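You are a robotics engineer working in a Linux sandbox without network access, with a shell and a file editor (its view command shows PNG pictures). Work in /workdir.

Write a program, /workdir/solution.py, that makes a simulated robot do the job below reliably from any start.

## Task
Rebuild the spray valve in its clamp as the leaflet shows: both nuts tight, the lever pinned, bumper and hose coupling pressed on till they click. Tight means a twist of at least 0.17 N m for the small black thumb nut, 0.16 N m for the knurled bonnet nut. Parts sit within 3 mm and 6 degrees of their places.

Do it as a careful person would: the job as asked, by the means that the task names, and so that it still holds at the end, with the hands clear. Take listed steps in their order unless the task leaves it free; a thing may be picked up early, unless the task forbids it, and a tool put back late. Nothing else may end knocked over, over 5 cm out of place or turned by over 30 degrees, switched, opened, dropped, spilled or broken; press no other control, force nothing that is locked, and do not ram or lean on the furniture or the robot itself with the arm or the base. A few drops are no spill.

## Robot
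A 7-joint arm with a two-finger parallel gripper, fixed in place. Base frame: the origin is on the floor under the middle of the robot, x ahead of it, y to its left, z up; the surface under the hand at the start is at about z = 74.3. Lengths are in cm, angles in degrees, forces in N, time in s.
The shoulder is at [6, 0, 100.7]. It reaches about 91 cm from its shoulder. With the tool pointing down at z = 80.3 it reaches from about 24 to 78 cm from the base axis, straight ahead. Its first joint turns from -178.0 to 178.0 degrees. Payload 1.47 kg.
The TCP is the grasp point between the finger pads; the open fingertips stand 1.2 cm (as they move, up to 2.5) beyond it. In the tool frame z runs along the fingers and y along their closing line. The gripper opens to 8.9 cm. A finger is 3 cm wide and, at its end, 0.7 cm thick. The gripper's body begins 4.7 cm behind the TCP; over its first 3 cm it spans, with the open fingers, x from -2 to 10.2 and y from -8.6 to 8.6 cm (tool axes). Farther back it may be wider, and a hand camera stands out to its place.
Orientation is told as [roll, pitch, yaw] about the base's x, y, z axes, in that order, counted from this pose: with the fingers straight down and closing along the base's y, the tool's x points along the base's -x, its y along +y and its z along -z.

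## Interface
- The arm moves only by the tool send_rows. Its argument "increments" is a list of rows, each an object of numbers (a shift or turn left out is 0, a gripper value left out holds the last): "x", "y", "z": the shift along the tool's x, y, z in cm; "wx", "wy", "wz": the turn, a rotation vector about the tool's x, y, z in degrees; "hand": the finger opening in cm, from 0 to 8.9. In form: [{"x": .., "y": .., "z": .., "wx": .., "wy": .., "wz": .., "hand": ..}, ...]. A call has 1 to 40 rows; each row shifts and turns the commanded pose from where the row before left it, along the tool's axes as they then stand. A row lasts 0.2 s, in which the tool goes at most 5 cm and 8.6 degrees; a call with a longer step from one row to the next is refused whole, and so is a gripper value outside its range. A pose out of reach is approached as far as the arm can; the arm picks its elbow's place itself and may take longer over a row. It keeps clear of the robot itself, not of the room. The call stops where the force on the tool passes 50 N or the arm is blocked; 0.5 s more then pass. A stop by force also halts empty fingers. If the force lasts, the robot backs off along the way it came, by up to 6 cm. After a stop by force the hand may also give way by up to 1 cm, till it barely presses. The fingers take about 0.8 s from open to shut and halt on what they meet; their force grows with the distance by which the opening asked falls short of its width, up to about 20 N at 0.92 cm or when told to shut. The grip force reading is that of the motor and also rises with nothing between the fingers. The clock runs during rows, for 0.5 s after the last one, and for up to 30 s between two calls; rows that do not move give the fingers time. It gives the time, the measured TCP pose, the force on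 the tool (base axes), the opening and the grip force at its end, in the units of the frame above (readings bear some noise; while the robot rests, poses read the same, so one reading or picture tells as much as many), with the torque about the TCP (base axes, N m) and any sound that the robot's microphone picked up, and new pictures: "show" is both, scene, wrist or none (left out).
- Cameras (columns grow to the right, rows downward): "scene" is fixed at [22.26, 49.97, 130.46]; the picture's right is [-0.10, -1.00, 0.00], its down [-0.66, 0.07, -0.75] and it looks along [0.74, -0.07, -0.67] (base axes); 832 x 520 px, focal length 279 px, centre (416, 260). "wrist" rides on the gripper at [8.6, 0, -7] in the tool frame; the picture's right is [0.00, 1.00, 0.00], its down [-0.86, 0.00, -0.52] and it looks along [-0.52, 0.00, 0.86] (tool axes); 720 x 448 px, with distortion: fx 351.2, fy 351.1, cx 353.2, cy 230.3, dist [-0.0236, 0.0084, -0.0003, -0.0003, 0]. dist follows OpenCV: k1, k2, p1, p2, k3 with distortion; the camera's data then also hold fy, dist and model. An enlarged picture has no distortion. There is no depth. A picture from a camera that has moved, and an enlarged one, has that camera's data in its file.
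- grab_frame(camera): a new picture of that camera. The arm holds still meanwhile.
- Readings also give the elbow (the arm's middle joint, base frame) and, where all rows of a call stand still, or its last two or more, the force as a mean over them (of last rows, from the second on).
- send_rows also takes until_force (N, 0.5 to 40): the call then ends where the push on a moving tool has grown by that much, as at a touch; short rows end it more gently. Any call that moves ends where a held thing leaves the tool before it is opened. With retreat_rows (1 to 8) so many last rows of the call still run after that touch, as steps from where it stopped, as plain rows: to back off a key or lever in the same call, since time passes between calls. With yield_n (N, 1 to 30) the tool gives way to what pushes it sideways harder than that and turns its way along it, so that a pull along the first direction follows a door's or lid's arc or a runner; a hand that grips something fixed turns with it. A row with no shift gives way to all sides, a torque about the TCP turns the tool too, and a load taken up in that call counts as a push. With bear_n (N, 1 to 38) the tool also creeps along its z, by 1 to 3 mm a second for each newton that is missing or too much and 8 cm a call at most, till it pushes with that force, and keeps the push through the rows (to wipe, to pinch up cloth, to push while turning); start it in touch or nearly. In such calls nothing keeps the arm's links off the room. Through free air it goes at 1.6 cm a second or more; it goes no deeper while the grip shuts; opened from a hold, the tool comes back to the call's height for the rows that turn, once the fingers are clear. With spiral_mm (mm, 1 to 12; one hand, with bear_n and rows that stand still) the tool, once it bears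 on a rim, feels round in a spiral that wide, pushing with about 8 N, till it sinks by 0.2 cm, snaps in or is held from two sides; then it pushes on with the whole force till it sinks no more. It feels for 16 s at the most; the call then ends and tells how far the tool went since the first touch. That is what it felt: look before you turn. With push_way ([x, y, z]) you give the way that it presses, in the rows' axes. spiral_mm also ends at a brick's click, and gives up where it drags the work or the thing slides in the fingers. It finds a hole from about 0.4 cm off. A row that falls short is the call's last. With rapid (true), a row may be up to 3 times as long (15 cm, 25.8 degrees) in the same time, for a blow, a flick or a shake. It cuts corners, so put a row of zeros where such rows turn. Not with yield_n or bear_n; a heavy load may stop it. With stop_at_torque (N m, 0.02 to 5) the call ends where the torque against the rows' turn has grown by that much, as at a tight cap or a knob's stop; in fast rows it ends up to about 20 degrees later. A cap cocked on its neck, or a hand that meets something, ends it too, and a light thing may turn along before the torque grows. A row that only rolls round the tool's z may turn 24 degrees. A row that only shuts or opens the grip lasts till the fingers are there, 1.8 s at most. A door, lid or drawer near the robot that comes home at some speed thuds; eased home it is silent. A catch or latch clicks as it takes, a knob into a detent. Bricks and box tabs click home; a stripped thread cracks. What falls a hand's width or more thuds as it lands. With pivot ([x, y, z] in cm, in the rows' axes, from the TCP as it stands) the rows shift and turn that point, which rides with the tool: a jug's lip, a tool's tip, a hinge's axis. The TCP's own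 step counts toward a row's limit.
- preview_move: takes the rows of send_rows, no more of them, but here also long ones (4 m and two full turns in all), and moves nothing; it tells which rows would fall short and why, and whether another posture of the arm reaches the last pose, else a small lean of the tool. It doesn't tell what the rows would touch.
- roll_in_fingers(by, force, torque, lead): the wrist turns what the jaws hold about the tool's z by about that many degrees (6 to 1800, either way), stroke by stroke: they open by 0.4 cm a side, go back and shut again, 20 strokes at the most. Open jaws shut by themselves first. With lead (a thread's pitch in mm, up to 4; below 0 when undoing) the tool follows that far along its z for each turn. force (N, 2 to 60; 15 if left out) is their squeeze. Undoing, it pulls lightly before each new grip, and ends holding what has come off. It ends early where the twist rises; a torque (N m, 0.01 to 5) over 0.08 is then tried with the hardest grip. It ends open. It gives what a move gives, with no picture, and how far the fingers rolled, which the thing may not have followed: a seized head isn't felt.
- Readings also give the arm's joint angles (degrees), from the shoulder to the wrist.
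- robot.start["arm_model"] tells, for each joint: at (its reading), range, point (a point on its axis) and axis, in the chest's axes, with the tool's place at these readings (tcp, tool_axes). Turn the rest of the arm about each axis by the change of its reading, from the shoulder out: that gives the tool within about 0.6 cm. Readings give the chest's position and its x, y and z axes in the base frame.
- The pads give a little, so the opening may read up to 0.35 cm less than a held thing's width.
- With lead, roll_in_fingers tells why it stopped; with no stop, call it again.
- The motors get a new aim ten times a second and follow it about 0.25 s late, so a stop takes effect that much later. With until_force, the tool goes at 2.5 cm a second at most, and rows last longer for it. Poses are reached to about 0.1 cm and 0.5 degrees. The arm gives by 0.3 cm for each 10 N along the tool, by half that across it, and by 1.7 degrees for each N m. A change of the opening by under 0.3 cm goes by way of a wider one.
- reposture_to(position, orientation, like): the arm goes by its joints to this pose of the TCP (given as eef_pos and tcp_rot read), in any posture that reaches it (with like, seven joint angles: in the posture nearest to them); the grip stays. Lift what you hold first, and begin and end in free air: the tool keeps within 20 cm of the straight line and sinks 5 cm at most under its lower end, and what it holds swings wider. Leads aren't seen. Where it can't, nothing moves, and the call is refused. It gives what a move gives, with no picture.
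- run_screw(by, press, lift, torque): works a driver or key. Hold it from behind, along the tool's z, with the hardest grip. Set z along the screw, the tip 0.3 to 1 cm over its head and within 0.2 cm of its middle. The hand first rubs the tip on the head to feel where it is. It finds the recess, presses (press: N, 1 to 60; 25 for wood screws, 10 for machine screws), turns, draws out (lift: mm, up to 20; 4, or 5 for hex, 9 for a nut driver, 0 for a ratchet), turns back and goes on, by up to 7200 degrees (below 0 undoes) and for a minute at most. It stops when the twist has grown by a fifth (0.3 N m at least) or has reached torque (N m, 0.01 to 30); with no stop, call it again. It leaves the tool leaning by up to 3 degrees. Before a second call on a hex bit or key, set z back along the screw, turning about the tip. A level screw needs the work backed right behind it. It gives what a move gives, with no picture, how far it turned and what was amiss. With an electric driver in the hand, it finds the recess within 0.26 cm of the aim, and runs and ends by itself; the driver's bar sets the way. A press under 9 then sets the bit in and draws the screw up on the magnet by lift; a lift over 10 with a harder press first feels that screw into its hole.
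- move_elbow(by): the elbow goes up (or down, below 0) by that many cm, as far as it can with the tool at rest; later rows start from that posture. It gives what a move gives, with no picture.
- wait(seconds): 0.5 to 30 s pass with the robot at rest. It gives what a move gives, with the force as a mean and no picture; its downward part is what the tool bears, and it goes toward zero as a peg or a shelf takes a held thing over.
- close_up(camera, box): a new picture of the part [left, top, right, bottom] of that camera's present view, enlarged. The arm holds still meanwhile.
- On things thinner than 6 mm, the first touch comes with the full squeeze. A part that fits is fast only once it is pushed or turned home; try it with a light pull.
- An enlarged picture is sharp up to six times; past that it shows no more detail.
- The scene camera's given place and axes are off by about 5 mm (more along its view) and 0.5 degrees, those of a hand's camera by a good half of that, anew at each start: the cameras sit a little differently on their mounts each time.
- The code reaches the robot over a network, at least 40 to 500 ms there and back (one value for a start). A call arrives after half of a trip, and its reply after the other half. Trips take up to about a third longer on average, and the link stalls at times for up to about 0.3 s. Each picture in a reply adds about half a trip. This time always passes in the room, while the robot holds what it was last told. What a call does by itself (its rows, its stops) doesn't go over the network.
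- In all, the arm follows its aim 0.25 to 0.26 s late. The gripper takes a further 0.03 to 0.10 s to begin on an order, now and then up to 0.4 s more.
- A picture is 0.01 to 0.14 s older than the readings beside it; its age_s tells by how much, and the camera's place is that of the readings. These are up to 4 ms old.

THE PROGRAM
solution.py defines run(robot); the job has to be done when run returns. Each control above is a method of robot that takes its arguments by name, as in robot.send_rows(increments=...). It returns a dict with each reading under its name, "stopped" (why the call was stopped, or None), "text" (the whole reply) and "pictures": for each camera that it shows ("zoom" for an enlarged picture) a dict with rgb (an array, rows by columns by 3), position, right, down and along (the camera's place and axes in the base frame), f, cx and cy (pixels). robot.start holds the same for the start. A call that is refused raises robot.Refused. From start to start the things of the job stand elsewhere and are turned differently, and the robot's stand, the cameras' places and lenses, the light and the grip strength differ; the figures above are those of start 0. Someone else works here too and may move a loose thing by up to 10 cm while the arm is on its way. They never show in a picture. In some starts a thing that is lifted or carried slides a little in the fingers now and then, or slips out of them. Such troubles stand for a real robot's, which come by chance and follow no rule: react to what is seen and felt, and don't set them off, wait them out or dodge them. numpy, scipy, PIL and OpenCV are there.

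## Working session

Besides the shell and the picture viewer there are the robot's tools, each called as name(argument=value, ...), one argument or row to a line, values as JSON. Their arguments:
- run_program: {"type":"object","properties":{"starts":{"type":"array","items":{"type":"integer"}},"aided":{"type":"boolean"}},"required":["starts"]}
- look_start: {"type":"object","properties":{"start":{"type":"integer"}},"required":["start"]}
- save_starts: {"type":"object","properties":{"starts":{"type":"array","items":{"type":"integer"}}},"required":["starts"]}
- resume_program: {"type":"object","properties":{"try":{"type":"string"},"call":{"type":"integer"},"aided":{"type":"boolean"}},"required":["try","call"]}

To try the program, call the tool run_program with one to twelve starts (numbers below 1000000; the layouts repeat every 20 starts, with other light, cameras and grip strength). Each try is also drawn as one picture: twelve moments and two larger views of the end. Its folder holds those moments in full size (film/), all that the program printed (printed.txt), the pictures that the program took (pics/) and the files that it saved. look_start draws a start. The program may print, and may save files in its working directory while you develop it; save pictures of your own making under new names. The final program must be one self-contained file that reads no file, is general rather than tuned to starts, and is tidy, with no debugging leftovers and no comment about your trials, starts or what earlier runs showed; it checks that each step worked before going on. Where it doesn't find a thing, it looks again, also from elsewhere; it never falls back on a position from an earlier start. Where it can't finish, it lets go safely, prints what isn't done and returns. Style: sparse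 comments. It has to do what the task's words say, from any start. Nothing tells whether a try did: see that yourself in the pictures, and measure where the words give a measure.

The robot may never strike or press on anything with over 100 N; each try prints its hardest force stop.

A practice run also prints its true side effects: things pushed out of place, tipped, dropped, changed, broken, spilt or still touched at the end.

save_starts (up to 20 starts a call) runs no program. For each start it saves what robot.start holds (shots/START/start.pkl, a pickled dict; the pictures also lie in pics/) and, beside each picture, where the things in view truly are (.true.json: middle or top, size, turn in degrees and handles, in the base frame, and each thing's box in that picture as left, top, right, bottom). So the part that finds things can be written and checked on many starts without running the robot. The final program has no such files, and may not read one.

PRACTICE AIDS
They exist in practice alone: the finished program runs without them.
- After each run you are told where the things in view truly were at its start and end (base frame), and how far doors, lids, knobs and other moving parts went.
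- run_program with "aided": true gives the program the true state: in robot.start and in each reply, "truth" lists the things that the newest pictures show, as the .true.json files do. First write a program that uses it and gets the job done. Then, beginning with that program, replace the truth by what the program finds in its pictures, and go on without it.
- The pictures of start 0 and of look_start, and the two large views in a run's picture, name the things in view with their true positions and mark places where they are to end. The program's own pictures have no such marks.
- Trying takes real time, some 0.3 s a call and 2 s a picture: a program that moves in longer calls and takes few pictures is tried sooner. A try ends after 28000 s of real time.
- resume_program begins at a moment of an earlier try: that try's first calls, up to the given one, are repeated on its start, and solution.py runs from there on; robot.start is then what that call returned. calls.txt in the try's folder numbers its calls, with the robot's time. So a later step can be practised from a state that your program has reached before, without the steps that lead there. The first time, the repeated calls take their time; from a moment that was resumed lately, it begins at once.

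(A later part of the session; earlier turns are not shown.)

View /workdir/pics/all_scene.png

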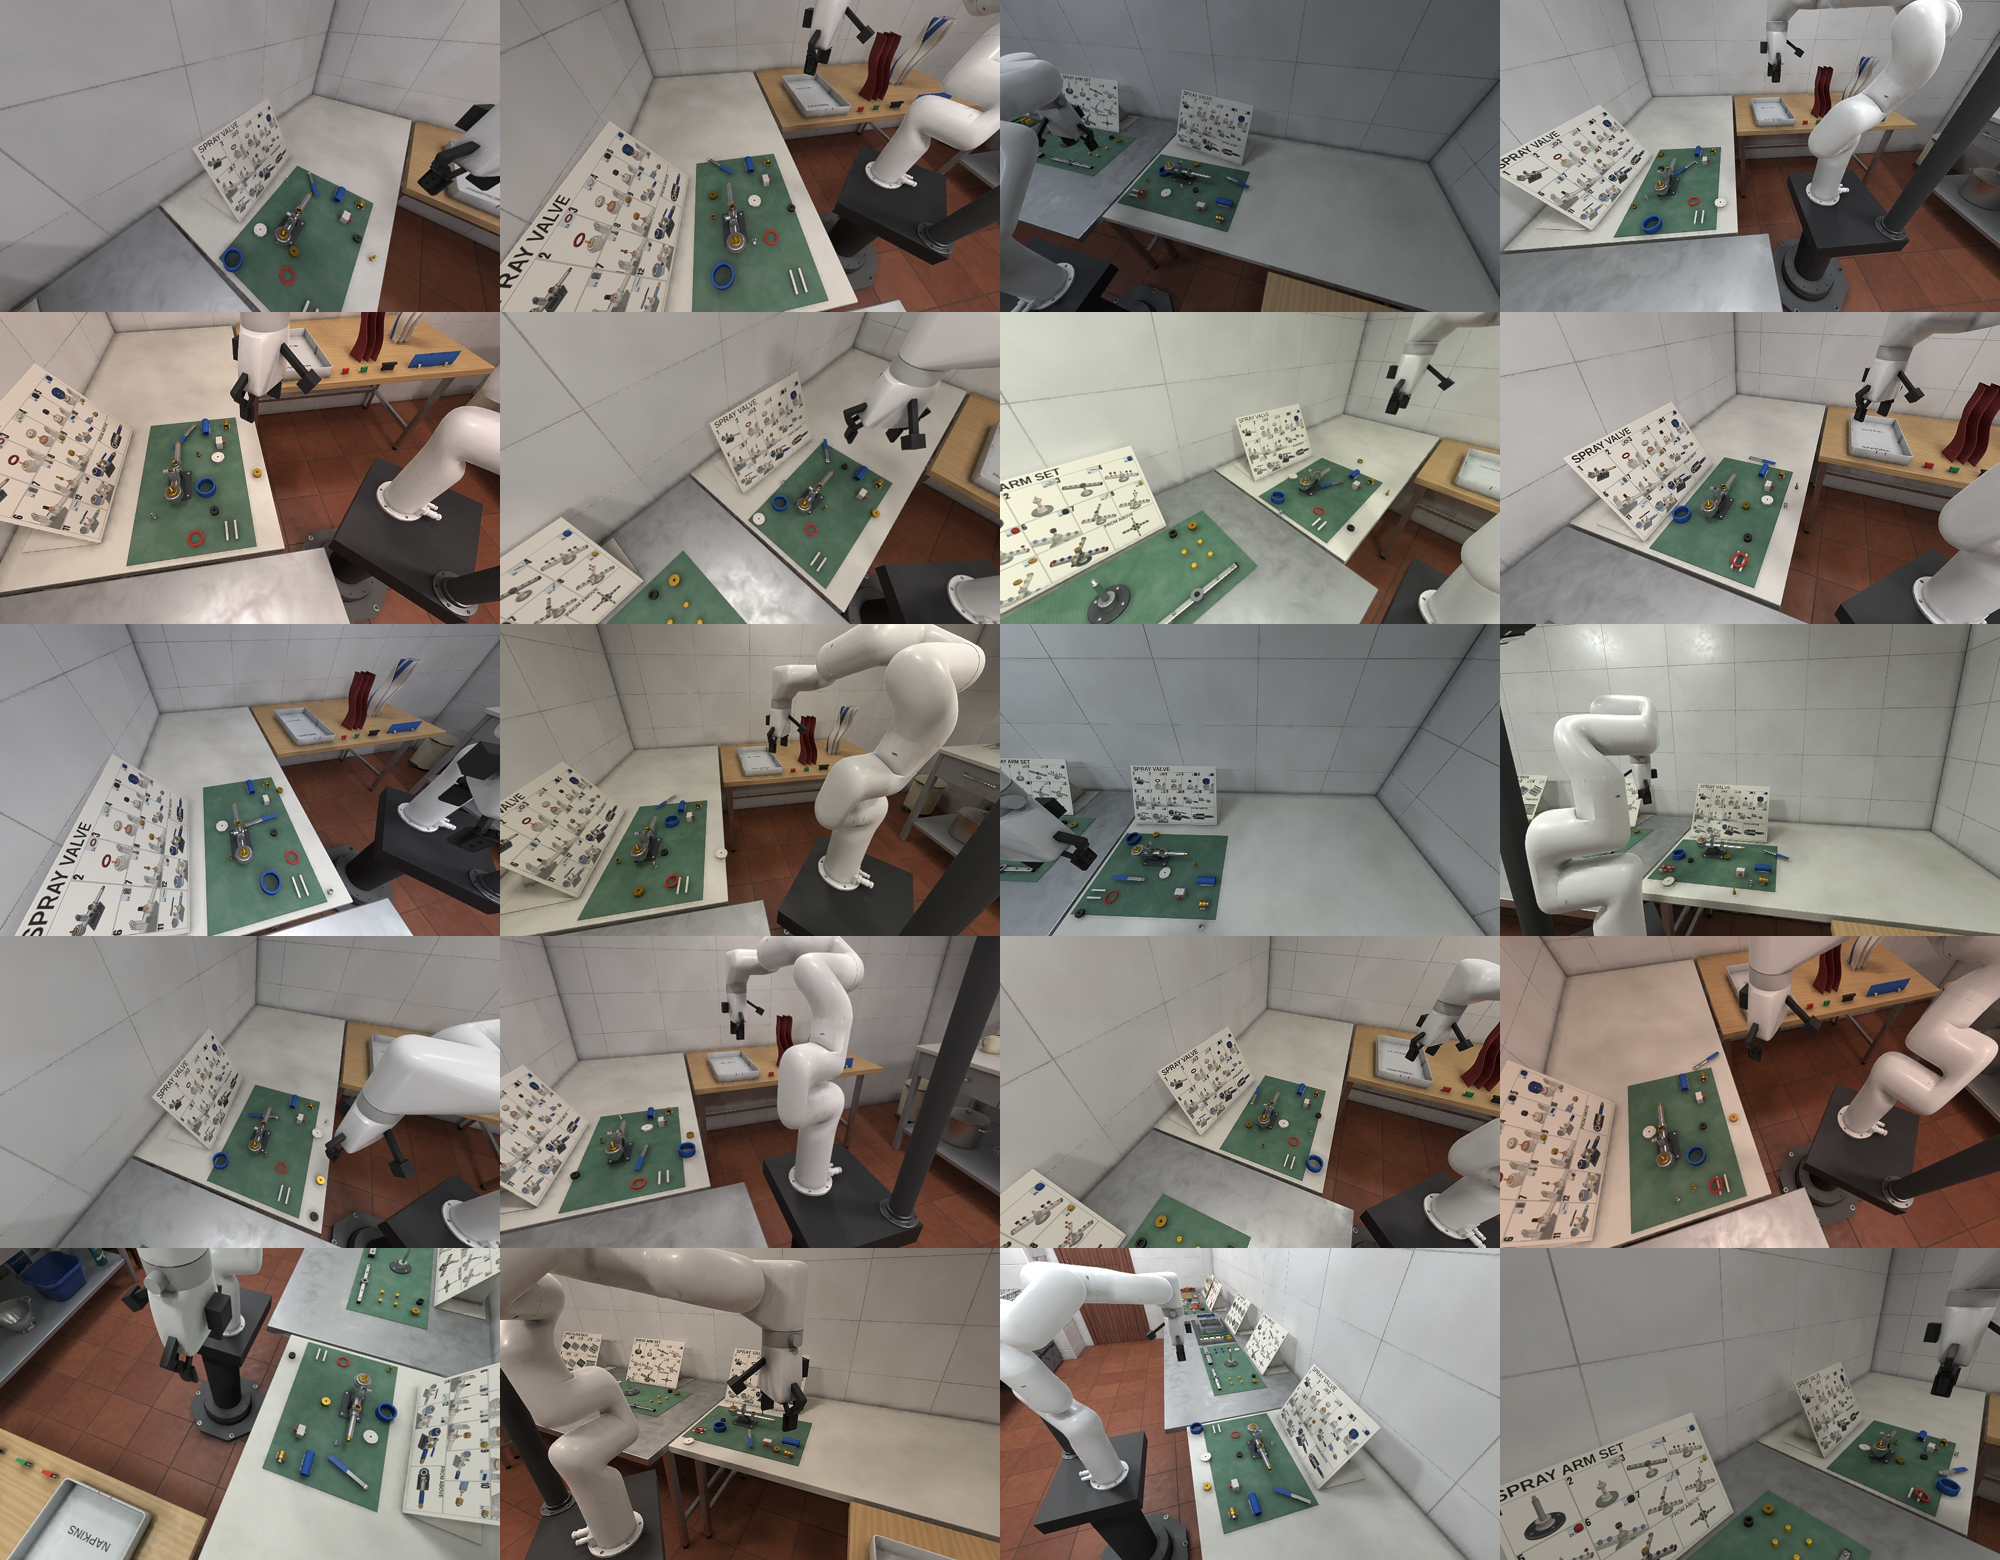

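View /workdir/pics/all_wrist.png

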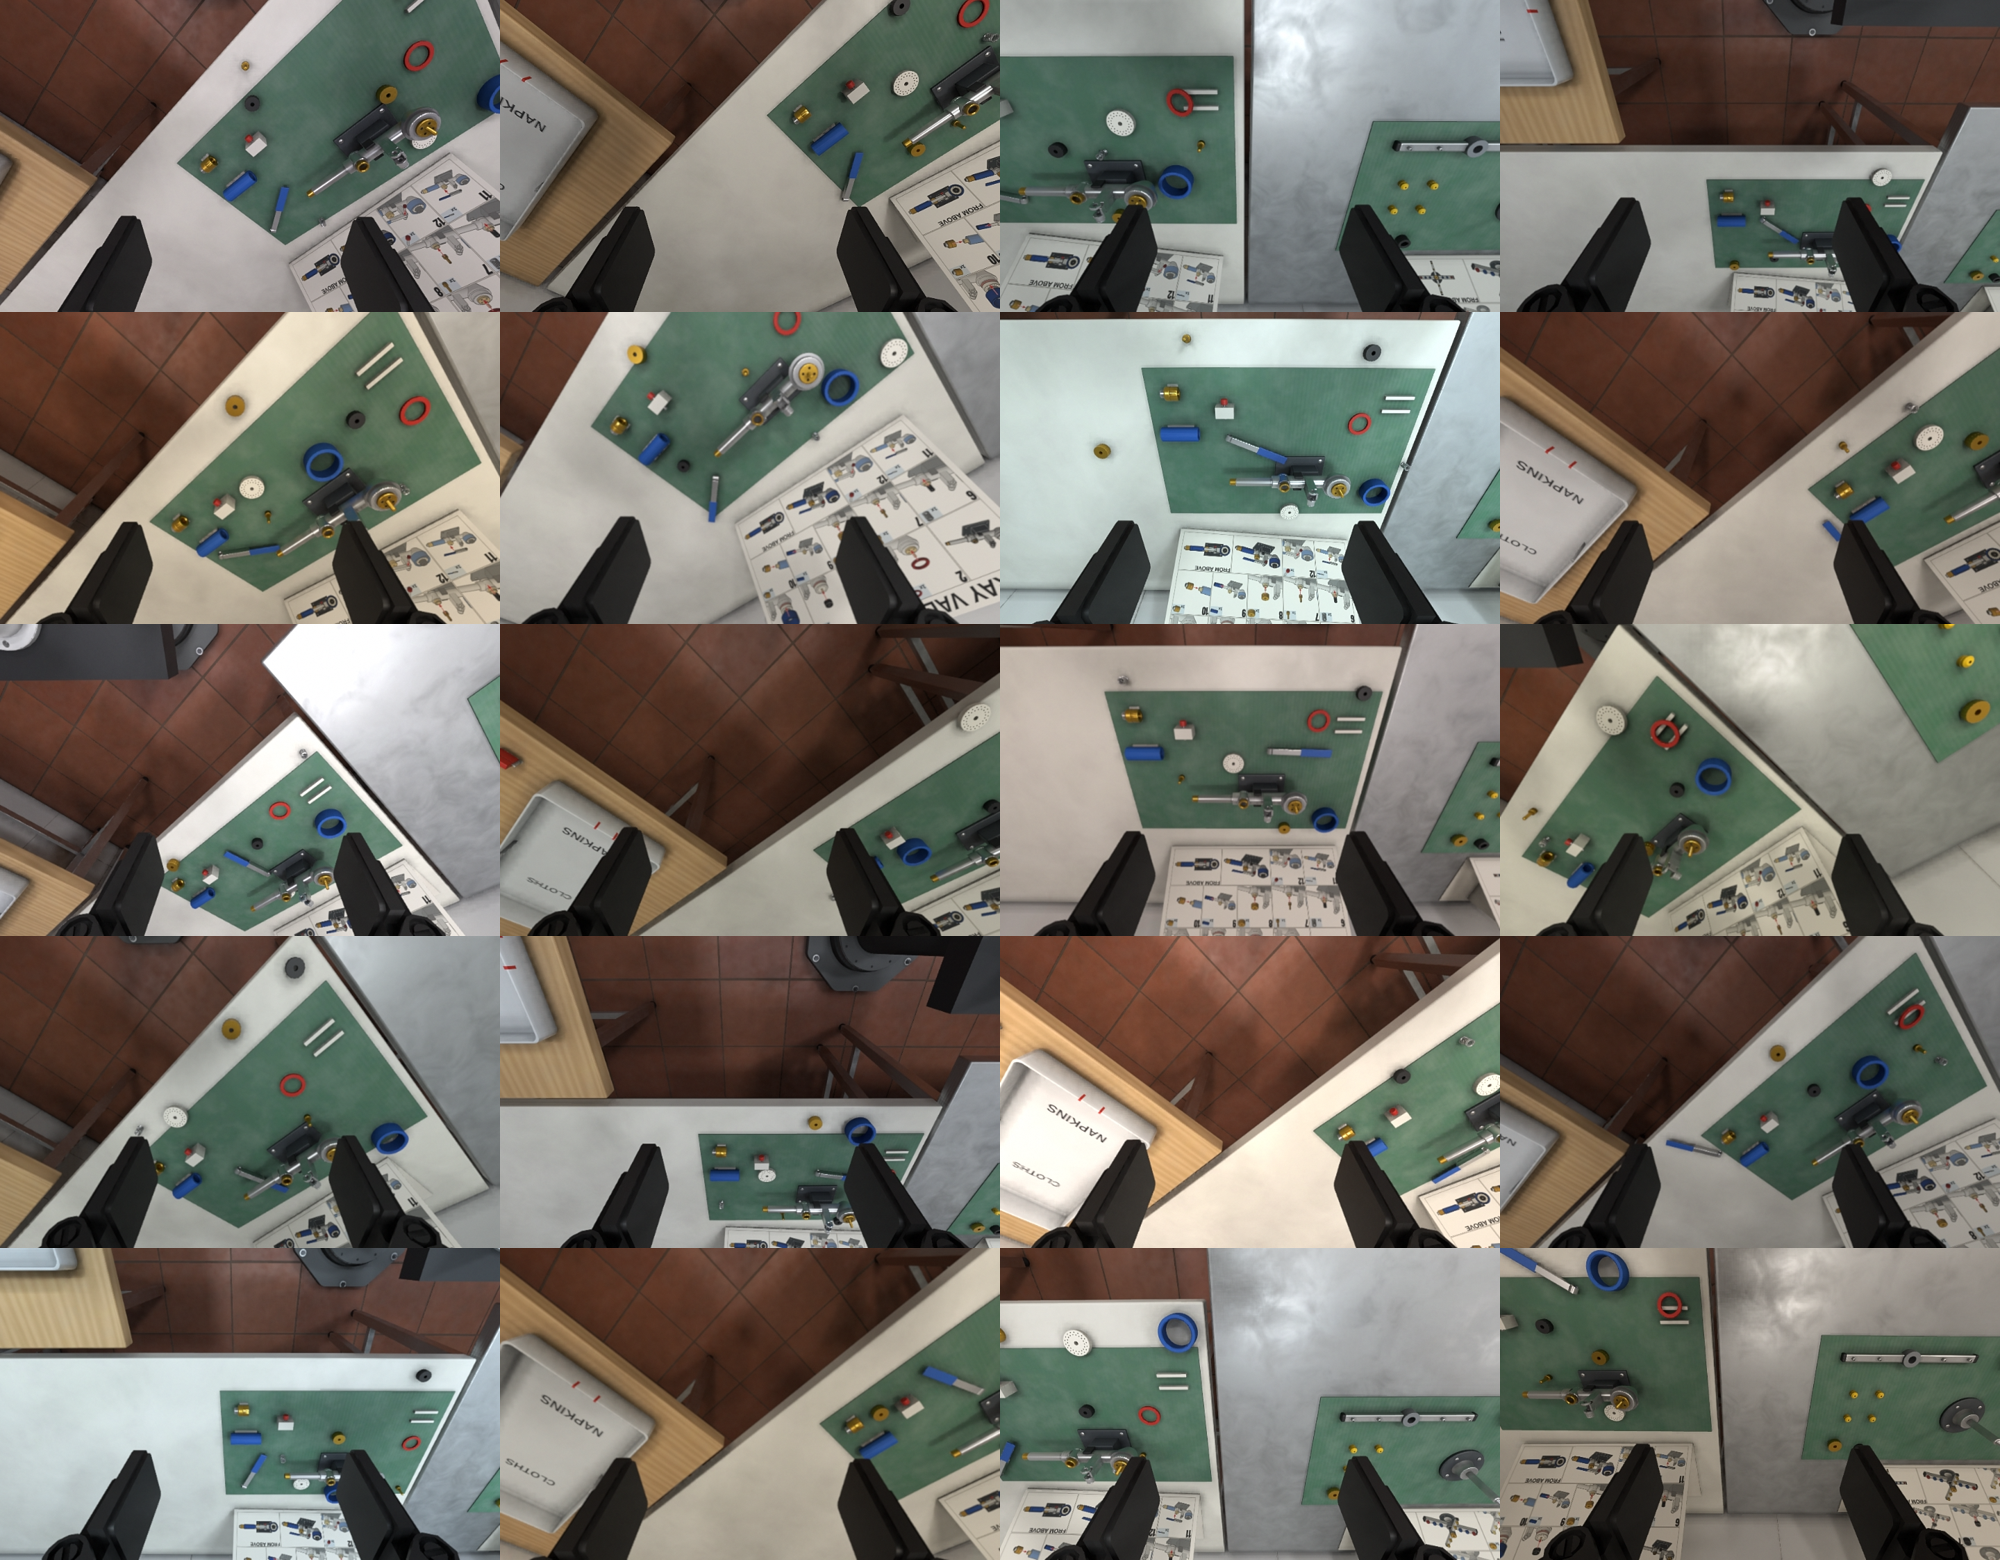

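```bash
cd /workdir; python3 -c "
import json
for s in range(20):
    T={}
    for c in ('scene','wrist'):
        for t in json.load(open(f'shots/{s}/pics/000_{c}.true.json'))['things']: T[t['name']]=t
    print('---',s)
    for n,t in sorted(T.items()): print('  ',n,t['centre'],t['yaw'],t['tilt'],t['foot_top_z'],{k:v for k,v in t.items() if k not in ('name','centre','yaw','tilt','size','box','foot_top_z')} or '')
" | head -130
cat > solution.py <<'E'
import numpy as np
from scipy.spatial.transform import Rotation as Rot
R0=np.diag([-1.,1,-1])
def run(robot):
    st=robot.start
    print(st.get('truth'))
    # leaflet close-ups from the scene camera
    for box in ([0,190,330,520],[0,380,200,520],[60,290,260,440],[130,190,330,340],[150,380,330,520],[170,290,330,420]):
        r=robot.close_up(camera='scene',box=box)
        print(r['text'],{k:(v if k!='rgb' else v.shape) for k,v in r['pictures']['zoom'].items()})
E
```

```text
--- 0
   face gasket [33.4, 38.5, 74.5] -72.0 0 [74.3, 74.8] 
   grip sleeve [56.8, 11.6, 75.6] 45.0 90 [74.3, 77.0] 
   hose coupling [52.3, 5.7, 75.5] -135.0 90 [74.3, 76.7] 
   knurled bonnet nut [39.0, 35.0, 75.0] 99.0 0 [74.3, 75.7] 
   pivot pin [47.4, 14.1, 76.1] -45.0 90 [75.4, 76.7] 
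   rubber bumper [38.6, 53.3, 75.5] 161.0 0 [74.3, 76.8] 
   small black thumb nut [40.7, 13.7, 74.9] -33.0 0 [74.3, 75.5] 
   spray face [46.7, 44.0, 74.7] -87.0 0 [74.3, 75.2] 
   squeeze lever [63.6, 19.6, 74.9] 173.0 0 [74.3, 75.5] 
   valve spring [66.8, 29.4, 75.2] 121.0 0 [74.3, 76.1] 
   valve stem [35.0, 12.5, 75.4] 58.0 0 [74.0, 76.8] 
--- 1
   face gasket [28.8, 44.3, 74.5] -53.0 0 [74.3, 74.8] 
   grip sleeve [49.7, 25.7, 75.6] 45.0 90 [74.3, 77.0] 
   hose coupling [45.2, 19.8, 75.5] -135.0 90 [74.3, 76.7] 
   knurled bonnet nut [52.1, 43.7, 75.0] 12.0 0 [74.3, 75.7] 
   pivot pin [40.4, 28.3, 76.1] -45.0 90 [75.4, 76.7] 
   rubber bumper [33.8, 59.7, 75.5] 165.0 0 [74.3, 76.8] 
   small black thumb nut [28.2, 32.7, 74.9] 84.0 0 [74.3, 75.5] 
   spray face [39.4, 37.3, 74.7] 44.0 0 [74.3, 75.2] 
   squeeze lever [59.2, 32.3, 74.9] 179.0 0 [74.3, 75.5] 
   valve spring [32.2, 48.3, 75.2] 161.0 0 [74.3, 76.1] 
   valve stem [46.8, 49.5, 75.7] 47.0 0 [74.3, 77.1] 
--- 2
   face gasket [43.2, -5.5, 75.1] -82.0 17 [74.3, 76.0] 
   grip sleeve [48.4, -42.0, 75.6] 0.0 90 [74.3, 77.0] 
   hose coupling [41.0, -42.9, 75.5] 180.0 90 [74.3, 76.7] 
   knurled bonnet nut [66.1, -20.4, 75.0] -89.0 0 [74.3, 75.7] 
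   rinse jet [58.4, 33.0, 75.0] -90.0 0 [74.3, 75.8] 
   rubber bumper [57.4, -7.9, 75.5] 140.0 0 [74.3, 76.8] 
   small black thumb nut [51.3, -27.1, 74.9] 143.0 0 [74.3, 75.5] 
   spray face [46.5, -15.2, 74.7] 177.0 0 [74.3, 75.2] 
   squeeze lever [60.5, -43.4, 74.9] -106.0 0 [74.3, 75.5] 
   valve spring [52.0, -19.8, 75.2] -109.0 0 [74.3, 76.1] 
   valve stem [50.3, -3.1, 75.7] 122.0 0 [74.3, 77.1] 
--- 3
   face gasket [56.0, 0.0, 74.5] -98.0 0 [74.3, 74.8] 
   grip sleeve [58.4, -32.0, 75.6] 0.0 90 [74.3, 77.0] 
   hose coupling [50.9, -33.0, 75.5] 180.0 90 [74.3, 76.7] 
   knurled bonnet nut [76.5, -31.7, 75.0] -84.0 0 [74.3, 75.7] 
   pivot pin [53.6, -23.5, 76.1] -90.0 90 [75.4, 76.7] 
   rubber bumper [67.6, 9.7, 75.5] -143.0 0 [74.3, 76.8] 
   small black thumb nut [73.3, -20.5, 74.9] -100.0 0 [74.3, 75.5] 
   spray face [45.9, 1.8, 74.7] 1.0 6 [74.0, 75.3] 
   squeeze lever [62.3, -19.8, 74.9] 50.0 0 [74.3, 75.5] 
   valve spring [73.8, -2.9, 75.2] -152.0 0 [74.3, 76.1] 
   valve stem [76.7, 1.2, 75.7] -25.0 0 [74.3, 77.1] 
--- 4
   face gasket [45.2, 42.7, 74.5] -53.0 0 [74.3, 74.8] 
   grip sleeve [71.0, 11.6, 75.6] 45.0 90 [74.3, 77.0] 
   hose coupling [66.4, 5.7, 75.5] -135.0 90 [74.3, 76.7] 
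   knurled bonnet nut [44.4, 16.6, 74.7] 148.0 0 [74.0, 75.4] 
   pivot pin [61.6, 14.1, 76.1] -45.0 90 [75.4, 76.7] 
   rubber bumper [53.1, 30.3, 75.5] 17.0 0 [74.3, 76.8] 
   small black thumb nut [46.4, 34.2, 74.9] -13.0 0 [74.3, 75.5] 
   spray face [58.4, 19.1, 74.7] -39.0 0 [74.3, 75.2] 
   squeeze lever [74.1, 18.7, 74.9] 103.0 0 [74.3, 75.5] 
   valve spring [58.6, 45.3, 75.2] 82.0 0 [74.3, 76.1] 
   valve stem [64.4, 22.2, 75.7] 6.0 0 [74.3, 77.1] 
--- 5
   face gasket [28.2, 42.9, 74.5] -19.0 0 [74.3, 74.8] 
   grip sleeve [49.7, 18.6, 75.6] 45.0 90 [74.3, 77.0] 
   hose coupling [45.2, 12.7, 75.5] -135.0 90 [74.3, 76.7] 
   knurled bonnet nut [33.0, 18.9, 75.0] -70.0 12 [73.9, 76.0] 
   pivot pin [40.4, 21.2, 76.1] -45.0 90 [75.4, 76.7] 
   rubber bumper [38.1, 52.6, 75.5] -124.0 0 [74.3, 76.8] 
   small black thumb nut [53.8, 23.7, 74.9] -50.0 0 [74.3, 75.5] 
   spray face [32.8, 60.7, 74.7] 150.0 0 [74.3, 75.2] 
   spray valve leaflet [64.0, 56.0, 87.3] -50.0 0 [74.0, 100.5] 
   squeeze lever [62.5, 29.4, 74.9] -8.0 0 [74.3, 75.5] 
   valve spring [47.3, 50.0, 75.2] -61.0 0 [74.3, 76.1] 
   valve stem [35.8, 36.5, 75.7] -25.0 0 [74.3, 77.1] 
--- 6
   face gasket [46.7, -8.4, 74.5] -73.0 0 [74.3, 74.8] 
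   grip sleeve [48.4, -42.0, 75.6] 0.0 90 [74.3, 77.0] 
   hose coupling [41.0, -42.9, 75.5] 180.0 90 [74.3, 76.7] 
   knurled bonnet nut [52.4, -58.5, 74.7] 127.0 0 [74.0, 75.4] 
   pivot pin [43.6, -33.5, 76.1] -90.0 90 [75.4, 76.7] 
   rubber bumper [61.8, -1.8, 75.5] 18.0 0 [74.3, 76.8] 
   small black thumb nut [34.5, -9.3, 74.6] -19.0 0 [74.0, 75.2] 
   spray face [67.8, -19.6, 74.7] 119.0 0 [74.3, 75.2] 
   squeeze lever [51.7, -27.6, 74.9] 67.0 0 [74.3, 75.5] 
   valve spring [55.6, 3.3, 74.9] 146.0 0 [74.0, 75.8] 
   valve stem [32.6, -39.2, 75.4] 161.0 0 [74.0, 76.8] 
--- 7
   face gasket [35.6, 39.2, 75.3] -45.0 0 [75.1, 75.6] 
   grip sleeve [67.4, 15.1, 75.6] 45.0 90 [74.3, 77.0] 
   hose coupling [62.9, 9.2, 75.5] -135.0 90 [74.3, 76.7] 
   knurled bonnet nut [53.1, 29.4, 75.0] 24.0 0 [74.3, 75.7] 
   pivot pin [58.1, 17.7, 76.1] -45.0 90 [75.4, 76.7] 
   rubber bumper [57.9, 50.1, 75.5] -129.0 0 [74.3, 76.8] 
   small black thumb nut [41.3, 34.1, 74.9] -124.0 0 [74.3, 75.5] 
   spray face [52.6, 21.4, 74.7] -50.0 0 [74.3, 75.2] 
   squeeze lever [75.5, 11.5, 74.6] -141.0 0 [74.0, 75.2] 
   valve spring [47.7, 16.8, 74.9] 54.0 0 [74.0, 75.8] 
   valve stem [54.2, 7.7, 75.4] -164.0 0 [74.0, 76.8] 
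--- 8
   face gasket [40.5, 39.9, 74.5] -18.0 0 [74.3, 74.8] 
   grip sleeve [67.4, 22.2, 75.6] 45.0 90 [74.3, 77.0] 
   hose coupling [62.9, 16.3, 75.5] -135.0 90 [74.3, 76.7] 
   knurled bonnet nut [56.0, 16.3, 74.9] 58.0 9 [74.0, 75.8] 
   pivot pin [58.1, 24.8, 76.1] -45.0 90 [75.4, 76.7] 
   rubber bumper [43.0, 50.1, 75.5] 32.0 0 [74.3, 76.8] 
   small black thumb nut [49.1, 35.6, 74.9] 158.0 0 [74.3, 75.5] 
   spray face [66.1, 43.4, 74.7] -65.0 0 [74.3, 75.2] 
   squeeze lever [55.4, 33.8, 74.9] -126.0 0 [74.3, 75.5] 
   valve spring [28.1, 43.1, 74.9] -67.0 0 [74.0, 75.8] 
   valve stem [56.9, 50.7, 75.7] 107.0 0 [74.3, 77.1] 
--- 9
   face gasket [46.5, 33.2, 75.0] -51.0 11 [74.3, 75.7] 
   grip sleeve [74.5, 8.0, 75.6] 45.0 90 [74.3, 77.0] 
   hose coupling [69.9, 2.1, 75.5] -135.0 90 [74.3, 76.7] 
   knurled bonnet nut [51.2, 40.8, 75.0] 33.0 0 [74.3, 75.7] 
   pivot pin [65.1, 10.6, 76.1] -45.0 90 [75.4, 76.7] 
   rubber bumper [69.4, 16.9, 75.5] -52.0 0 [74.3, 76.8] 
   small black thumb nut [58.0, 28.2, 74.9] 120.0 0 [74.3, 75.5] 
   spray face [41.5, 16.7, 74.4] 102.0 0 [74.0, 74.9] 
   squeeze lever [85.3, 9.1, 74.6] 100.0 0 [74.0, 75.2] 
   valve spring [55.7, 33.2, 75.2] 165.0 0 [74.3, 76.1] 
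   valve stem [67.0, 39.5, 75.7] -15.0 0 [74.3, 77.1] 
--- 10
   face gasket [42.2, -13.4, 74.5] -95.0 0 [74.3, 74.8] 
   grip sleeve [48.4, -47.0, 75.6] 0.0 90 [74.3, 77.0] 
   hose coupling [41.0, -47.9, 75.5] 180.0 90 [74.3, 76.7] 
   knurled bonnet nut [68.0, -17.8, 75.0] 109.0 0 [74.3, 75.7] 
   pivot pin [43.6, -38.5, 76.1] -90.0 90 [75.4, 76.7] 
   rubber bumper [65.1, -8.7, 75.5] 102.0 0 [74.3, 76.8] 
   small black thumb nut [37.1, -6.2, 74.9] -167.0 0 [74.3, 75.5] 
   spray face [50.8, -29.6, 74.7] -85.0 0 [74.3, 75.2] Exception ignored on flushing sys.stdout:
BrokenPipeError: [Errno 32] Broken pipe
```

run_program(
  starts=[1],
  aided=true,
)

```text
start 1: the program ran to its end; ended at 1 s after 6 calls; force stops 0; side effects: none; picture: runs/003_start1/film.png
truly, at the start (base frame, cm): face gasket middle [28.8, 44.3, 74.5], turned -53.0 degrees; spray face middle [39.4, 37.3, 74.7], turned 44.0 degrees; valve spring middle [32.2, 48.3, 75.2], turned 161.0 degrees; valve stem middle [46.8, 49.5, 75.7], turned 47.0 degrees; grip sleeve middle [49.7, 25.7, 75.6], turned 45.0 degrees; squeeze lever middle [59.2, 32.3, 74.9], turned 179.0 degrees; pivot pin middle [40.4, 28.3, 76.1], turned -45.0 degrees; small black thumb nut middle [28.2, 32.7, 74.9], turned 84.0 degrees; rubber bumper middle [33.8, 59.7, 75.5], turned 165.0 degrees; knurled bonnet nut middle [52.1, 43.7, 75.0], turned 12.0 degrees; hose coupling middle [45.2, 19.8, 75.5], turned -135.0 degrees
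truly, at the end (base frame, cm): face gasket middle [28.8, 44.3, 74.5], turned -53.0 degrees; spray face middle [39.4, 37.3, 74.7], turned 44.0 degrees; valve spring middle [32.2, 48.3, 75.2], turned 161.0 degrees; valve stem middle [46.8, 49.5, 75.7], turned 47.0 degrees; grip sleeve middle [49.7, 25.7, 75.6], turned 45.0 degrees; squeeze lever middle [59.2, 32.3, 74.9], turned 179.0 degrees; pivot pin middle [40.4, 28.3, 76.1], turned -45.0 degrees; small black thumb nut middle [28.2, 32.7, 74.9], turned 84.0 degrees; rubber bumper middle [33.8, 59.7, 75.5], turned 165.0 degrees; knurled bonnet nut middle [52.1, 43.7, 75.0], turned 12.0 degrees; hose coupling middle [45.2, 19.8, 75.5], turned -135.0 degrees
 'pivot pin', 'centre': [40.4, 28.3, 76.1], 'size': [1.2, 1.2, 3.7], 'yaw': -45.0, 'tilt': 90, 'foot_top_z': [75.4, 76.7]}, {'name': 'small black thumb nut', 'centre': [28.2, 32.7, 74.9], 'size': [2.5, 2.5, 1.2], 'yaw': 84.0, 'tilt': 0, 'foot_top_z': [74.3, 75.5]}, {'name': 'rubber bumper', 'centre': [33.8, 59.7, 75.5], 'size': [5.7, 5.7, 2.5], 'yaw': 165.0, 'tilt': 0, 'foot_top_z': [74.3, 76.8]}, {'name': 'knurled bonnet nut', 'centre': [52.1, 43.7, 75.0], 'size': [2.8, 2.8, 1.4], 'yaw': 12.0, 'tilt': 0, 'foot_top_z': [74.3, 75.7]}, {'name': 'hose coupling', 'centre': [45.2, 19.8, 75.5], 'size': [2.4, 2.4, 3.1], 'yaw': -135.0, 'tilt': 90, 'foot_top_z': [74.3, 76.7]}]
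1.58 times; it has an f, cx and cy of its own {'position': array([ 22.14,  64.79, 130.44]), 'right': array([-0.8234, -0.5674,  0.    ]), 'down': array([-0.4065,  0.5899, -0.6977]), 'along': array([ 0.3959, -0.5745, -0.7164]), 'f': 489.1, 'cx': 655.5, 'cy': 110.3, 'age_s': 0.06, 'rgb': (520, 832, 3)}
3.71 times; it has an f, cx and cy of its own {'position': array([ 22.14,  64.79, 130.44]), 'right': array([-0.8234, -0.5674,  0.    ]), 'down': array([-0.4065,  0.5899, -0.6977]), 'along': array([ 0.3959, -0.5745, -0.7164]), 'f': 1153.0, 'cx': 1545.1, 'cy': -445.7, 'age_s': 0.06, 'rgb': (520, 832, 3)}
3.47 times; it has an f, cx and cy of its own {'position': array([ 22.14,  64.79, 130.44]), 'right': array([-0.8234, -0.5674,  0.    ]), 'down': array([-0.4065,  0.5899, -0.6977]), 'along': array([ 0.3959, -0.5745, -0.7164]), 'f': 1076.1, 'cx': 1303.5, 'cy': -104.0, 'age_s': 0.07, 'rgb': (520, 832, 3)}
3.47 times; it has an f, cx and cy of its own {'position': array([ 22.14,  64.79, 130.44]), 'right': array([-0.8234, -0.5674,  0.    ]), 'down': array([-0.4065,  0.5899, -0.6977]), 'along': array([ 0.3959, -0.5745, -0.7164]), 'f': 1076.1, 'cx': 1060.8, 'cy': 242.7, 'age_s': 0.107, 'rgb': (520, 832, 3)}
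3.71 times; it has an f, cx and cy of its own {'position': array([ 22.14,  64.79, 130.44]), 'right': array([-0.8234, -0.5674,  0.    ]), 'down': array([-0.4065,  0.5899, -0.6977]), 'along': array([ 0.3959, -0.5745, -0.7164]), 'f': 1153.0, 'cx': 1069.7, 'cy': -445.7, 'age_s': 0.087, 'rgb': (520, 832, 3)}
4.00 times; it has an f, cx and cy of its own {'position': array([ 22.14,  64.79, 130.44]), 'right': array([-0.8234, -0.5674,  0.    ]), 'down': array([-0.4065,  0.5899, -0.6977]), 'along': array([ 0.3959, -0.5745, -0.7164]), 'f': 1241.6, 'cx': 1080.0, 'cy': -120.0, 'age_s': 0.057, 'rgb': (520, 832, 3)}
```

```bash
cd /workdir; ls -R runs/003_start1; cat runs/003_start1/calls.txt; python3 -c "
import json
for s in range(20):
    T={}
    for c in ('scene','wrist'):
        for t in json.load(open(f'shots/{s}/pics/000_{c}.true.json'))['things']: T[t['name']]=t
    import numpy as np
    sl=T['grip sleeve']; a=np.radians(sl['yaw']); R=np.array([[np.cos(a),np.sin(a)],[-np.sin(a),np.cos(a)]])
    o=np.array(sl['centre'][:2])
    print(s,sl['centre'],sl['yaw'],' | '.join('%s %s t%d'%(n.split()[-1][:6],np.round(R@(np.array(t['centre'][:2])-o),1),t['tilt']) for n,t in sorted(T.items()) if n not in ('grip sleeve','hose coupling','pivot pin')))
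"
```

```text
runs/003_start1:
calls.txt
film
film.png
pics
printed.txt
solution.py

runs/003_start1/film:
00_0s.png
01_0s.png
02_0s.png
03_0s.png
04_0s.png
05_0s.png
06_1s.png
07_1s.png
08_1s.png
09_1s.png
10_1s.png
11_1s.png

runs/003_start1/pics:
000_scene.json
000_scene.png
000_wrist.json
000_wrist.png
001_zoom.json
001_zoom.png
002_zoom.json
002_zoom.png
003_zoom.json
003_zoom.png
004_zoom.json
004_zoom.png
005_zoom.json
005_zoom.png
006_zoom.json
006_zoom.png
1 0.1 s close_up
2 0.3 s close_up
3 0.5 s close_up
4 0.7 s close_up
5 0.9 s close_up
6 1.1 s close_up
0 [56.8, 11.6, 75.6] 45.0 gasket [ 2.5 35.6] t0 | nut [ 4.  29.1] t0 | bumper [16.6 42.4] t0 | nut [-9.9 12.9] t0 | face [15.8 30.1] t0 | lever [10.5  0.8] t0 | spring [19.7  5.5] t0 | stem [-14.8  16.1] t0
1 [49.7, 25.7, 75.6] 45.0 gasket [-1.6 27.9] t0 | nut [14.4 11. ] t0 | bumper [12.8 35.3] t0 | nut [-10.3  20.2] t0 | face [ 0.9 15.5] t0 | lever [11.4 -2.1] t0 | spring [ 3.6 28.4] t0 | stem [14.8 18.9] t0
2 [48.4, -42.0, 75.6] 0.0 gasket [-5.2 36.5] t17 | nut [17.7 21.6] t0 | jet [10. 75.] t0 | bumper [ 9.  34.1] t0 | nut [ 2.9 14.9] t0 | face [-1.9 26.8] t0 | lever [12.1 -1.4] t0 | spring [ 3.6 22.2] t0 | stem [ 1.9 38.9] t0
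3 [58.4, -32.0, 75.6] 0.0 gasket [-2.4 32. ] t0 | nut [18.1  0.3] t0 | bumper [ 9.2 41.7] t0 | nut [14.9 11.5] t0 | face [-12.5  33.8] t6 | lever [ 3.9 12.2] t0 | spring [15.4 29.1] t0 | stem [18.3 33.2] t0
4 [71.0, 11.6, 75.6] 45.0 gasket [ 3.7 40.2] t0 | nut [-15.3  22.3] t0 | bumper [ 0.6 25.9] t0 | nut [-1.4 33.4] t0 | face [-3.6 14.2] t0 | lever [7.2 2.8] t0 | spring [15.1 32.6] t0 | stem [ 2.8 12.2] t0
5 [49.7, 18.6, 75.6] 45.0 gasket [ 2.  32.4] t0 | nut [-11.6  12. ] t12 | bumper [15.8 32.2] t0 | nut [6.5 0.7] t0 | face [17.8 41.7] t0 | leafle [36.6 16.3] t0 | lever [16.7 -1.4] t0 | spring [20.5 23.9] t0 | stem [ 2.8 22.5] t0
6 [48.4, -42.0, 75.6] 0.0 gasket [-1.7 33.6] t0 | nut [  4.  -16.5] t0 | bumper [13.4 40.2] t0 | nut [-13.9  32.7] t0 | face [19.4 22.4] t0 | lever [ 3.3 14.4] t0 | spring [ 7.2 45.3] t0 | stem [-15.8   2.8] t0
7 [67.4, 15.1, 75.6] 45.0 gasket [-5.4 39.5] t0 | nut [-0.  20.2] t0 | bumper [18.  31.5] t0 | nut [-5.  31.9] t0 | face [-6.  14.9] t0 | lever [ 3.2 -8.3] t0 | spring [-12.7  15.1] t0 | stem [-14.6   4.1] t0
8 [67.4, 22.2, 75.6] 45.0 gasket [-6.5 31.5] t0 | nut [-12.2   3.9] t9 | bumper [ 2.5 37. ] t0 | nut [-3.5 22.4] t0 | face [14.1 15.9] t0 | lever [-0.3 16.7] t0 | spring [-13.   42.6] t0 | stem [12.7 27.6] t0
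9 [74.5, 8.0, 75.6] 45.0 gasket [-2.  37.6] t11 | nut [ 6.7 39.7] t0 | bumper [2.7 9.9] t0 | nut [ 2.6 26. ] t0 | face [-17.2  29.5] t0 | lever [ 8.4 -6.9] t0 | spring [ 4.5 31.1] t0 | stem [17.  27.6] t0
10 [48.4, -47.0, 75.6] 0.0 gasket [-6.2 33.6] t0 | nut [19.6 29.2] t0 | bumper [16.7 38.3] t0 | nut [-11.3  40.8] t0 | face [ 2.4 17.4] t0 | lever [-0.1 30.5] t0 | spring [-13.5  -1.3] t0 | stem [5.9 6.3] t0
11 [56.8, 11.6, 75.6] 45.0 nut [23.5 73.5] t0 | gasket [-5.7 39. ] t0 | nut [ 5.9 16.5] t0 | jet [16. 75.] t0 | bumper [ 4.2 38.8] t0 | nut [ 1.6 32. ] t0 | face [-12.6  34.8] t6 | lever [11.5 -4.8] t0 | arm [ 2.1 83.9] t0 | spring [-9.5  3.7] t0 | stem [-14.3   8.9] t0
12 [67.4, 22.2, 75.6] 45.0 gasket [-2.4 31.1] t0 | nut [-16.   30.8] t0 | bumper [18.7 36.8] t0 | nut [-15.6  42.4] t0 | face [-12.4  12.4] t6 | lever [10.5 12.1] t0 | spring [-15.3   5.2] t0 | stem [ 4.5 28.8] t0
13 [53.4, -52.0, 75.6] 0.0 gasket [ 1.5 39.8] t0 | nut [-14.9  19.5] t0 | bumper [-13.1  29.1] t4 | nut [20.  31.4] t0 | face [ 0.9 10.1] t0 | lever [ 1.2 28.2] t0 | spring [12.  -1.5] t0 | stem [15.8 15.1] t0
14 [71.0, 11.6, 75.6] 45.0 gasket [-4.6 30.2] t0 | nut [14.6 29.9] t0 | bumper [-13.9  37.2] t3 | nut [-11.   13.1] t0 | face [ 1.6 23.5] t0 | lever [18.9 12.1] t0 | spring [-9.8 23.5] t0 | stem [ 5.5 37.2] t0
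15 [67.4, 15.1, 75.6] 45.0 gasket [-3.6 39.2] t19 | nut [-14.1  19.4] t0 | bumper [ 0.3 29.1] t0 | nut [-3.5 19.4] t0 | face [13.7 16.4] t0 | lever [-10.3  -9. ] t0 | spring [ 7.8 39.7] t0 | stem [ 2.5 37.8] t0
16 [48.4, -42.0, 75.6] 0.0 gasket [ 2.3 39.6] t0 | nut [ 0.2 21.4] t0 | bumper [18.4 24.2] t0 | nut [-15.2  35.9] t0 | face [15.3 14.7] t0 | lever [11.   1.9] t0 | spring [6.5 9.1] t0 | stem [17.5 41.4] t0
17 [67.4, 15.1, 75.6] 45.0 gasket [-5.4 39.5] t0 | nut [-6.2  4.1] t0 | bumper [-0.6 31.8] t0 | nut [ 6.4 33.9] t0 | face [-13.5  39.4] t0 | lever [-2.9 16.5] t0
18 [53.4, -27.0, 75.6] 0.0 gasket [ 1.9 33.8] t0 | nut [-13.9  11.5] t0 | bumper [-14.2  41.9] t3 | nut [ 0.6 22.1] t0 | face [-12.5  24.8] t6 | lever [13.  -0.3] t0 | spring [15.3 23.8] t0 | stem [11.8 30.4] t0
19 [48.4, -52.0, 75.6] 0.0 gasket [-7.2 39.2] t21 | nut [ 2.2 24.1] t0 | bumper [-12.3  30. ] t5 | nut [-3.6 15.4] t0 | face [15.  23.4] t0 | lever [-12.6  18.4] t12 | spring [-12.3   4.9] t0 | stem [ 6.7 11.8] t0
```

View /workdir/runs/003_start1/pics/001_zoom.png

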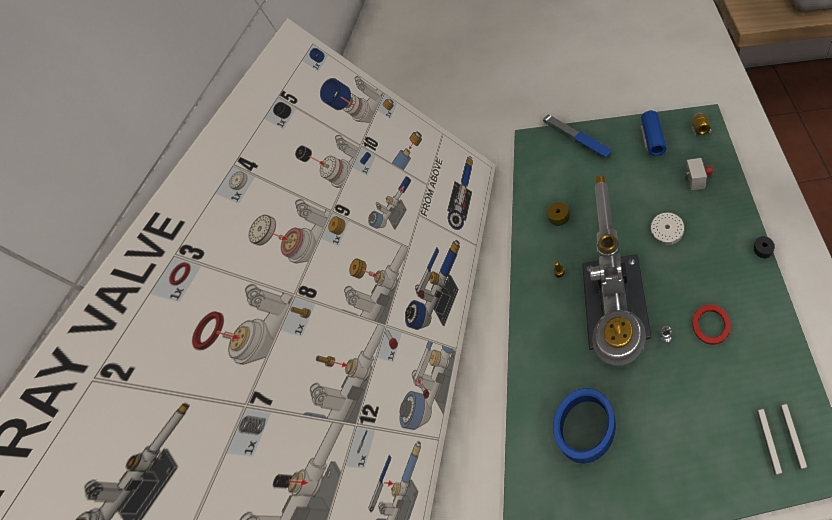

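```bash
mkdir -p /workdir/dev; cd /workdir/dev; cat > base0.py <<'E'
import numpy as np, pickle, cv2
from scipy.spatial.transform import Rotation as Rot
R0=np.diag([-1.,1,-1])
def rz(a): return Rot.from_euler('z',a,degrees=True).as_matrix()
def ry(a): return Rot.from_euler('y',a,degrees=True).as_matrix()
def rx(a): return Rot.from_euler('x',a,degrees=True).as_matrix()
class Arm:
    def __init__(s,robot):
        s.r=robot; s.upd(robot.start); s.n=0
    def upd(s,r):
        if 'eef_pos' in r:
            s.last=r; s.p=np.array(r['eef_pos'],float); s.R=Rot.from_euler('xyz',r['tcp_rot'],degrees=True).as_matrix()@R0
        return r
    def rows(s,p,R=None,step=4.5,turn=8,p0=None,R0_=None):
        p0=s.p if p0 is None else p0; Ra=s.R if R0_ is None else R0_
        R=Ra if R is None else R
        d=np.asarray(p,float)-p0; w=Rot.from_matrix(Ra.T@R).as_rotvec(degrees=True)
        n=max(1,int(np.ceil(max(np.linalg.norm(d)/step,np.linalg.norm(w)/turn))))
        out=[];Rc=Ra;dR=Rot.from_rotvec(w/n,degrees=True).as_matrix()
        for i in range(n):
            t=Rc.T@d/n
            out.append(dict(x=float(t[0]),y=float(t[1]),z=float(t[2]),wx=float(w[0]/n),wy=float(w[1]/n),wz=float(w[2]/n)))
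            Rc=Rc@dR
        return out
    def go(s,p,R=None,hand=None,step=4.5,turn=8,**kw):
        rows=s.rows(p,R,step,turn)
        if hand is not None: rows[0]['hand']=hand
        for i in range(0,len(rows),40):
            r=s.upd(s.r.send_rows(increments=rows[i:i+40],**kw))
        print('go',np.round(p,2),'->',r['eef_pos'],r['tcp_rot'],r['contact_force'],r['stopped'],r['joint angles'])
        return r
    def zoom(s,box,cam='wrist',tag=''):
        r=s.r.close_up(camera=cam,box=box)
        return r['pictures']['zoom']
    def frame(s,cam='wrist'):
        return s.r.grab_frame(camera=cam)['pictures'][cam]
def truth(r): return {t['name']:t for t in r['truth']}
E
cat > e1.py <<'E'
def run(robot):
    a=Arm(robot)
    T=truth(robot.start); sl=T['grip sleeve']
    M=rz(sl['yaw']); o=np.array([*sl['centre'][:2],74.3])
    W=lambda u,v,z: o+M@np.array([u,v,z],float)
    a.go(W(8,16.3,42),M@ry(-30)@R0)
    r=robot.grab_frame(camera='wrist'); print(r.keys(), r['text'])
    for box in ([200,60,520,260],[120,0,600,300],):
        a.zoom(box)
    a.go(W(16,16.3,34),M@ry(-30)@R0)
    a.frame()
    for x in (100,280,460):
        for y in (60,160,260):
            a.zoom([x,y,x+180,y+112])
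E
cat base0.py e1.py > ../solution.py
```

```text
(no output)
```

run_program(
  starts=[6],
  aided=true,
)

```text
start 6: the program ran to its end; ended at 5 s after 15 calls; force stops 0; side effects: none; picture: runs/004_start6/film.png
truly, at the start (base frame, cm): face gasket middle [46.7, -8.4, 74.5], turned -73.0 degrees; spray face middle [67.8, -19.6, 74.7], turned 119.0 degrees; valve spring middle [55.6, 3.3, 74.9], turned 146.0 degrees; valve stem middle [32.6, -39.2, 75.4], turned 161.0 degrees; grip sleeve middle [48.4, -42.0, 75.6], turned 0.0 degrees; squeeze lever middle [51.7, -27.6, 74.9], turned 67.0 degrees; pivot pin middle [43.6, -33.5, 76.1], turned -90.0 degrees; small black thumb nut middle [34.5, -9.3, 74.6], turned -19.0 degrees; rubber bumper middle [61.8, -1.8, 75.5], turned 18.0 degrees; knurled bonnet nut middle [52.4, -58.5, 74.7], turned 127.0 degrees; hose coupling middle [41.0, -42.9, 75.5], turned 180.0 degrees
truly, at the end (base frame, cm): face gasket middle [46.7, -8.4, 74.5], turned -73.0 degrees; spray face middle [67.8, -19.6, 74.7], turned 119.0 degrees; valve spring middle [55.6, 3.3, 74.9], turned 146.0 degrees; valve stem middle [32.6, -39.2, 75.4], turned 161.0 degrees; grip sleeve middle [48.4, -42.0, 75.6], turned 0.0 degrees; squeeze lever middle [51.7, -27.6, 74.9], turned 67.0 degrees; small black thumb nut middle [34.5, -9.3, 74.6], turned -19.0 degrees; rubber bumper middle [61.8, -1.8, 75.5], turned 18.0 degrees; knurled bonnet nut middle [52.4, -58.5, 74.7], turned 127.0 degrees; hose coupling middle [41.0, -42.9, 75.5], turned 180.0 degrees; spray valve leaflet middle [85.1, -25.6, 87.3], turned -96.0 degrees
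go [ 56.4 -25.7 116.3] -> [56.29, -25.65, 116.33] [0.2, -29.7, -0.2] [-0.6, 0.8, 0.6] None [-17.3, -2.2, -14.9, 97.3, 17.2, 60.2, 142.5]
dict_keys(['stopped', 'text', 'taken', 'truth', 'pictures']) taken
go [ 64.4 -25.7 108.3] -> [64.52, -25.95, 108.22] [-0.2, -30.0, 0.1] [0.3, -0.2, -1.0] None [-15.9, 11.9, -13.2, 93.9, 21.6, 49.3, 141.3]
```

```bash
cd /workdir; ls runs/004_start6/pics; cat > dev/mont.py <<'E'
import sys,numpy as np
from PIL import Image
# usage: mont.py out cols scale rot files...
out,cols,scale,rot=sys.argv[1],int(sys.argv[2]),float(sys.argv[3]),int(sys.argv[4])
ims=[Image.open(f).convert('RGB') for f in sys.argv[5:]]
w,h=ims[0].size; w,h=int(w*scale),int(h*scale)
from PIL import ImageDraw
ims=[i.resize((w,h),Image.LANCZOS).rotate(rot) for i in ims]
for i,f in zip(ims,sys.argv[5:]): ImageDraw.Draw(i).text((3,3),f.split('/')[-1],fill=(255,255,0))
rows=(len(ims)+cols-1)//cols
M=Image.new('RGB',(w*cols,h*rows))
for k,i in enumerate(ims): M.paste(i,(k%cols*w,k//cols*h))
M.save(out)
E
python3 dev/mont.py pics/m.png 2 1 180 runs/004_start6/pics/00[1-6]*.png
```

```text
000_scene.json
000_scene.png
000_wrist.json
000_wrist.png
002_wrist.json
002_wrist.png
003_zoom.json
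003_zoom.png
004_zoom.json
004_zoom.png
006_wrist.json
006_wrist.png
007_zoom.json
007_zoom.png
008_zoom.json
008_zoom.png
009_zoom.json
009_zoom.png
010_zoom.json
010_zoom.png
011_zoom.json
011_zoom.png
012_zoom.json
012_zoom.png
013_zoom.json
013_zoom.png
014_zoom.json
014_zoom.png
015_zoom.json
015_zoom.png
```

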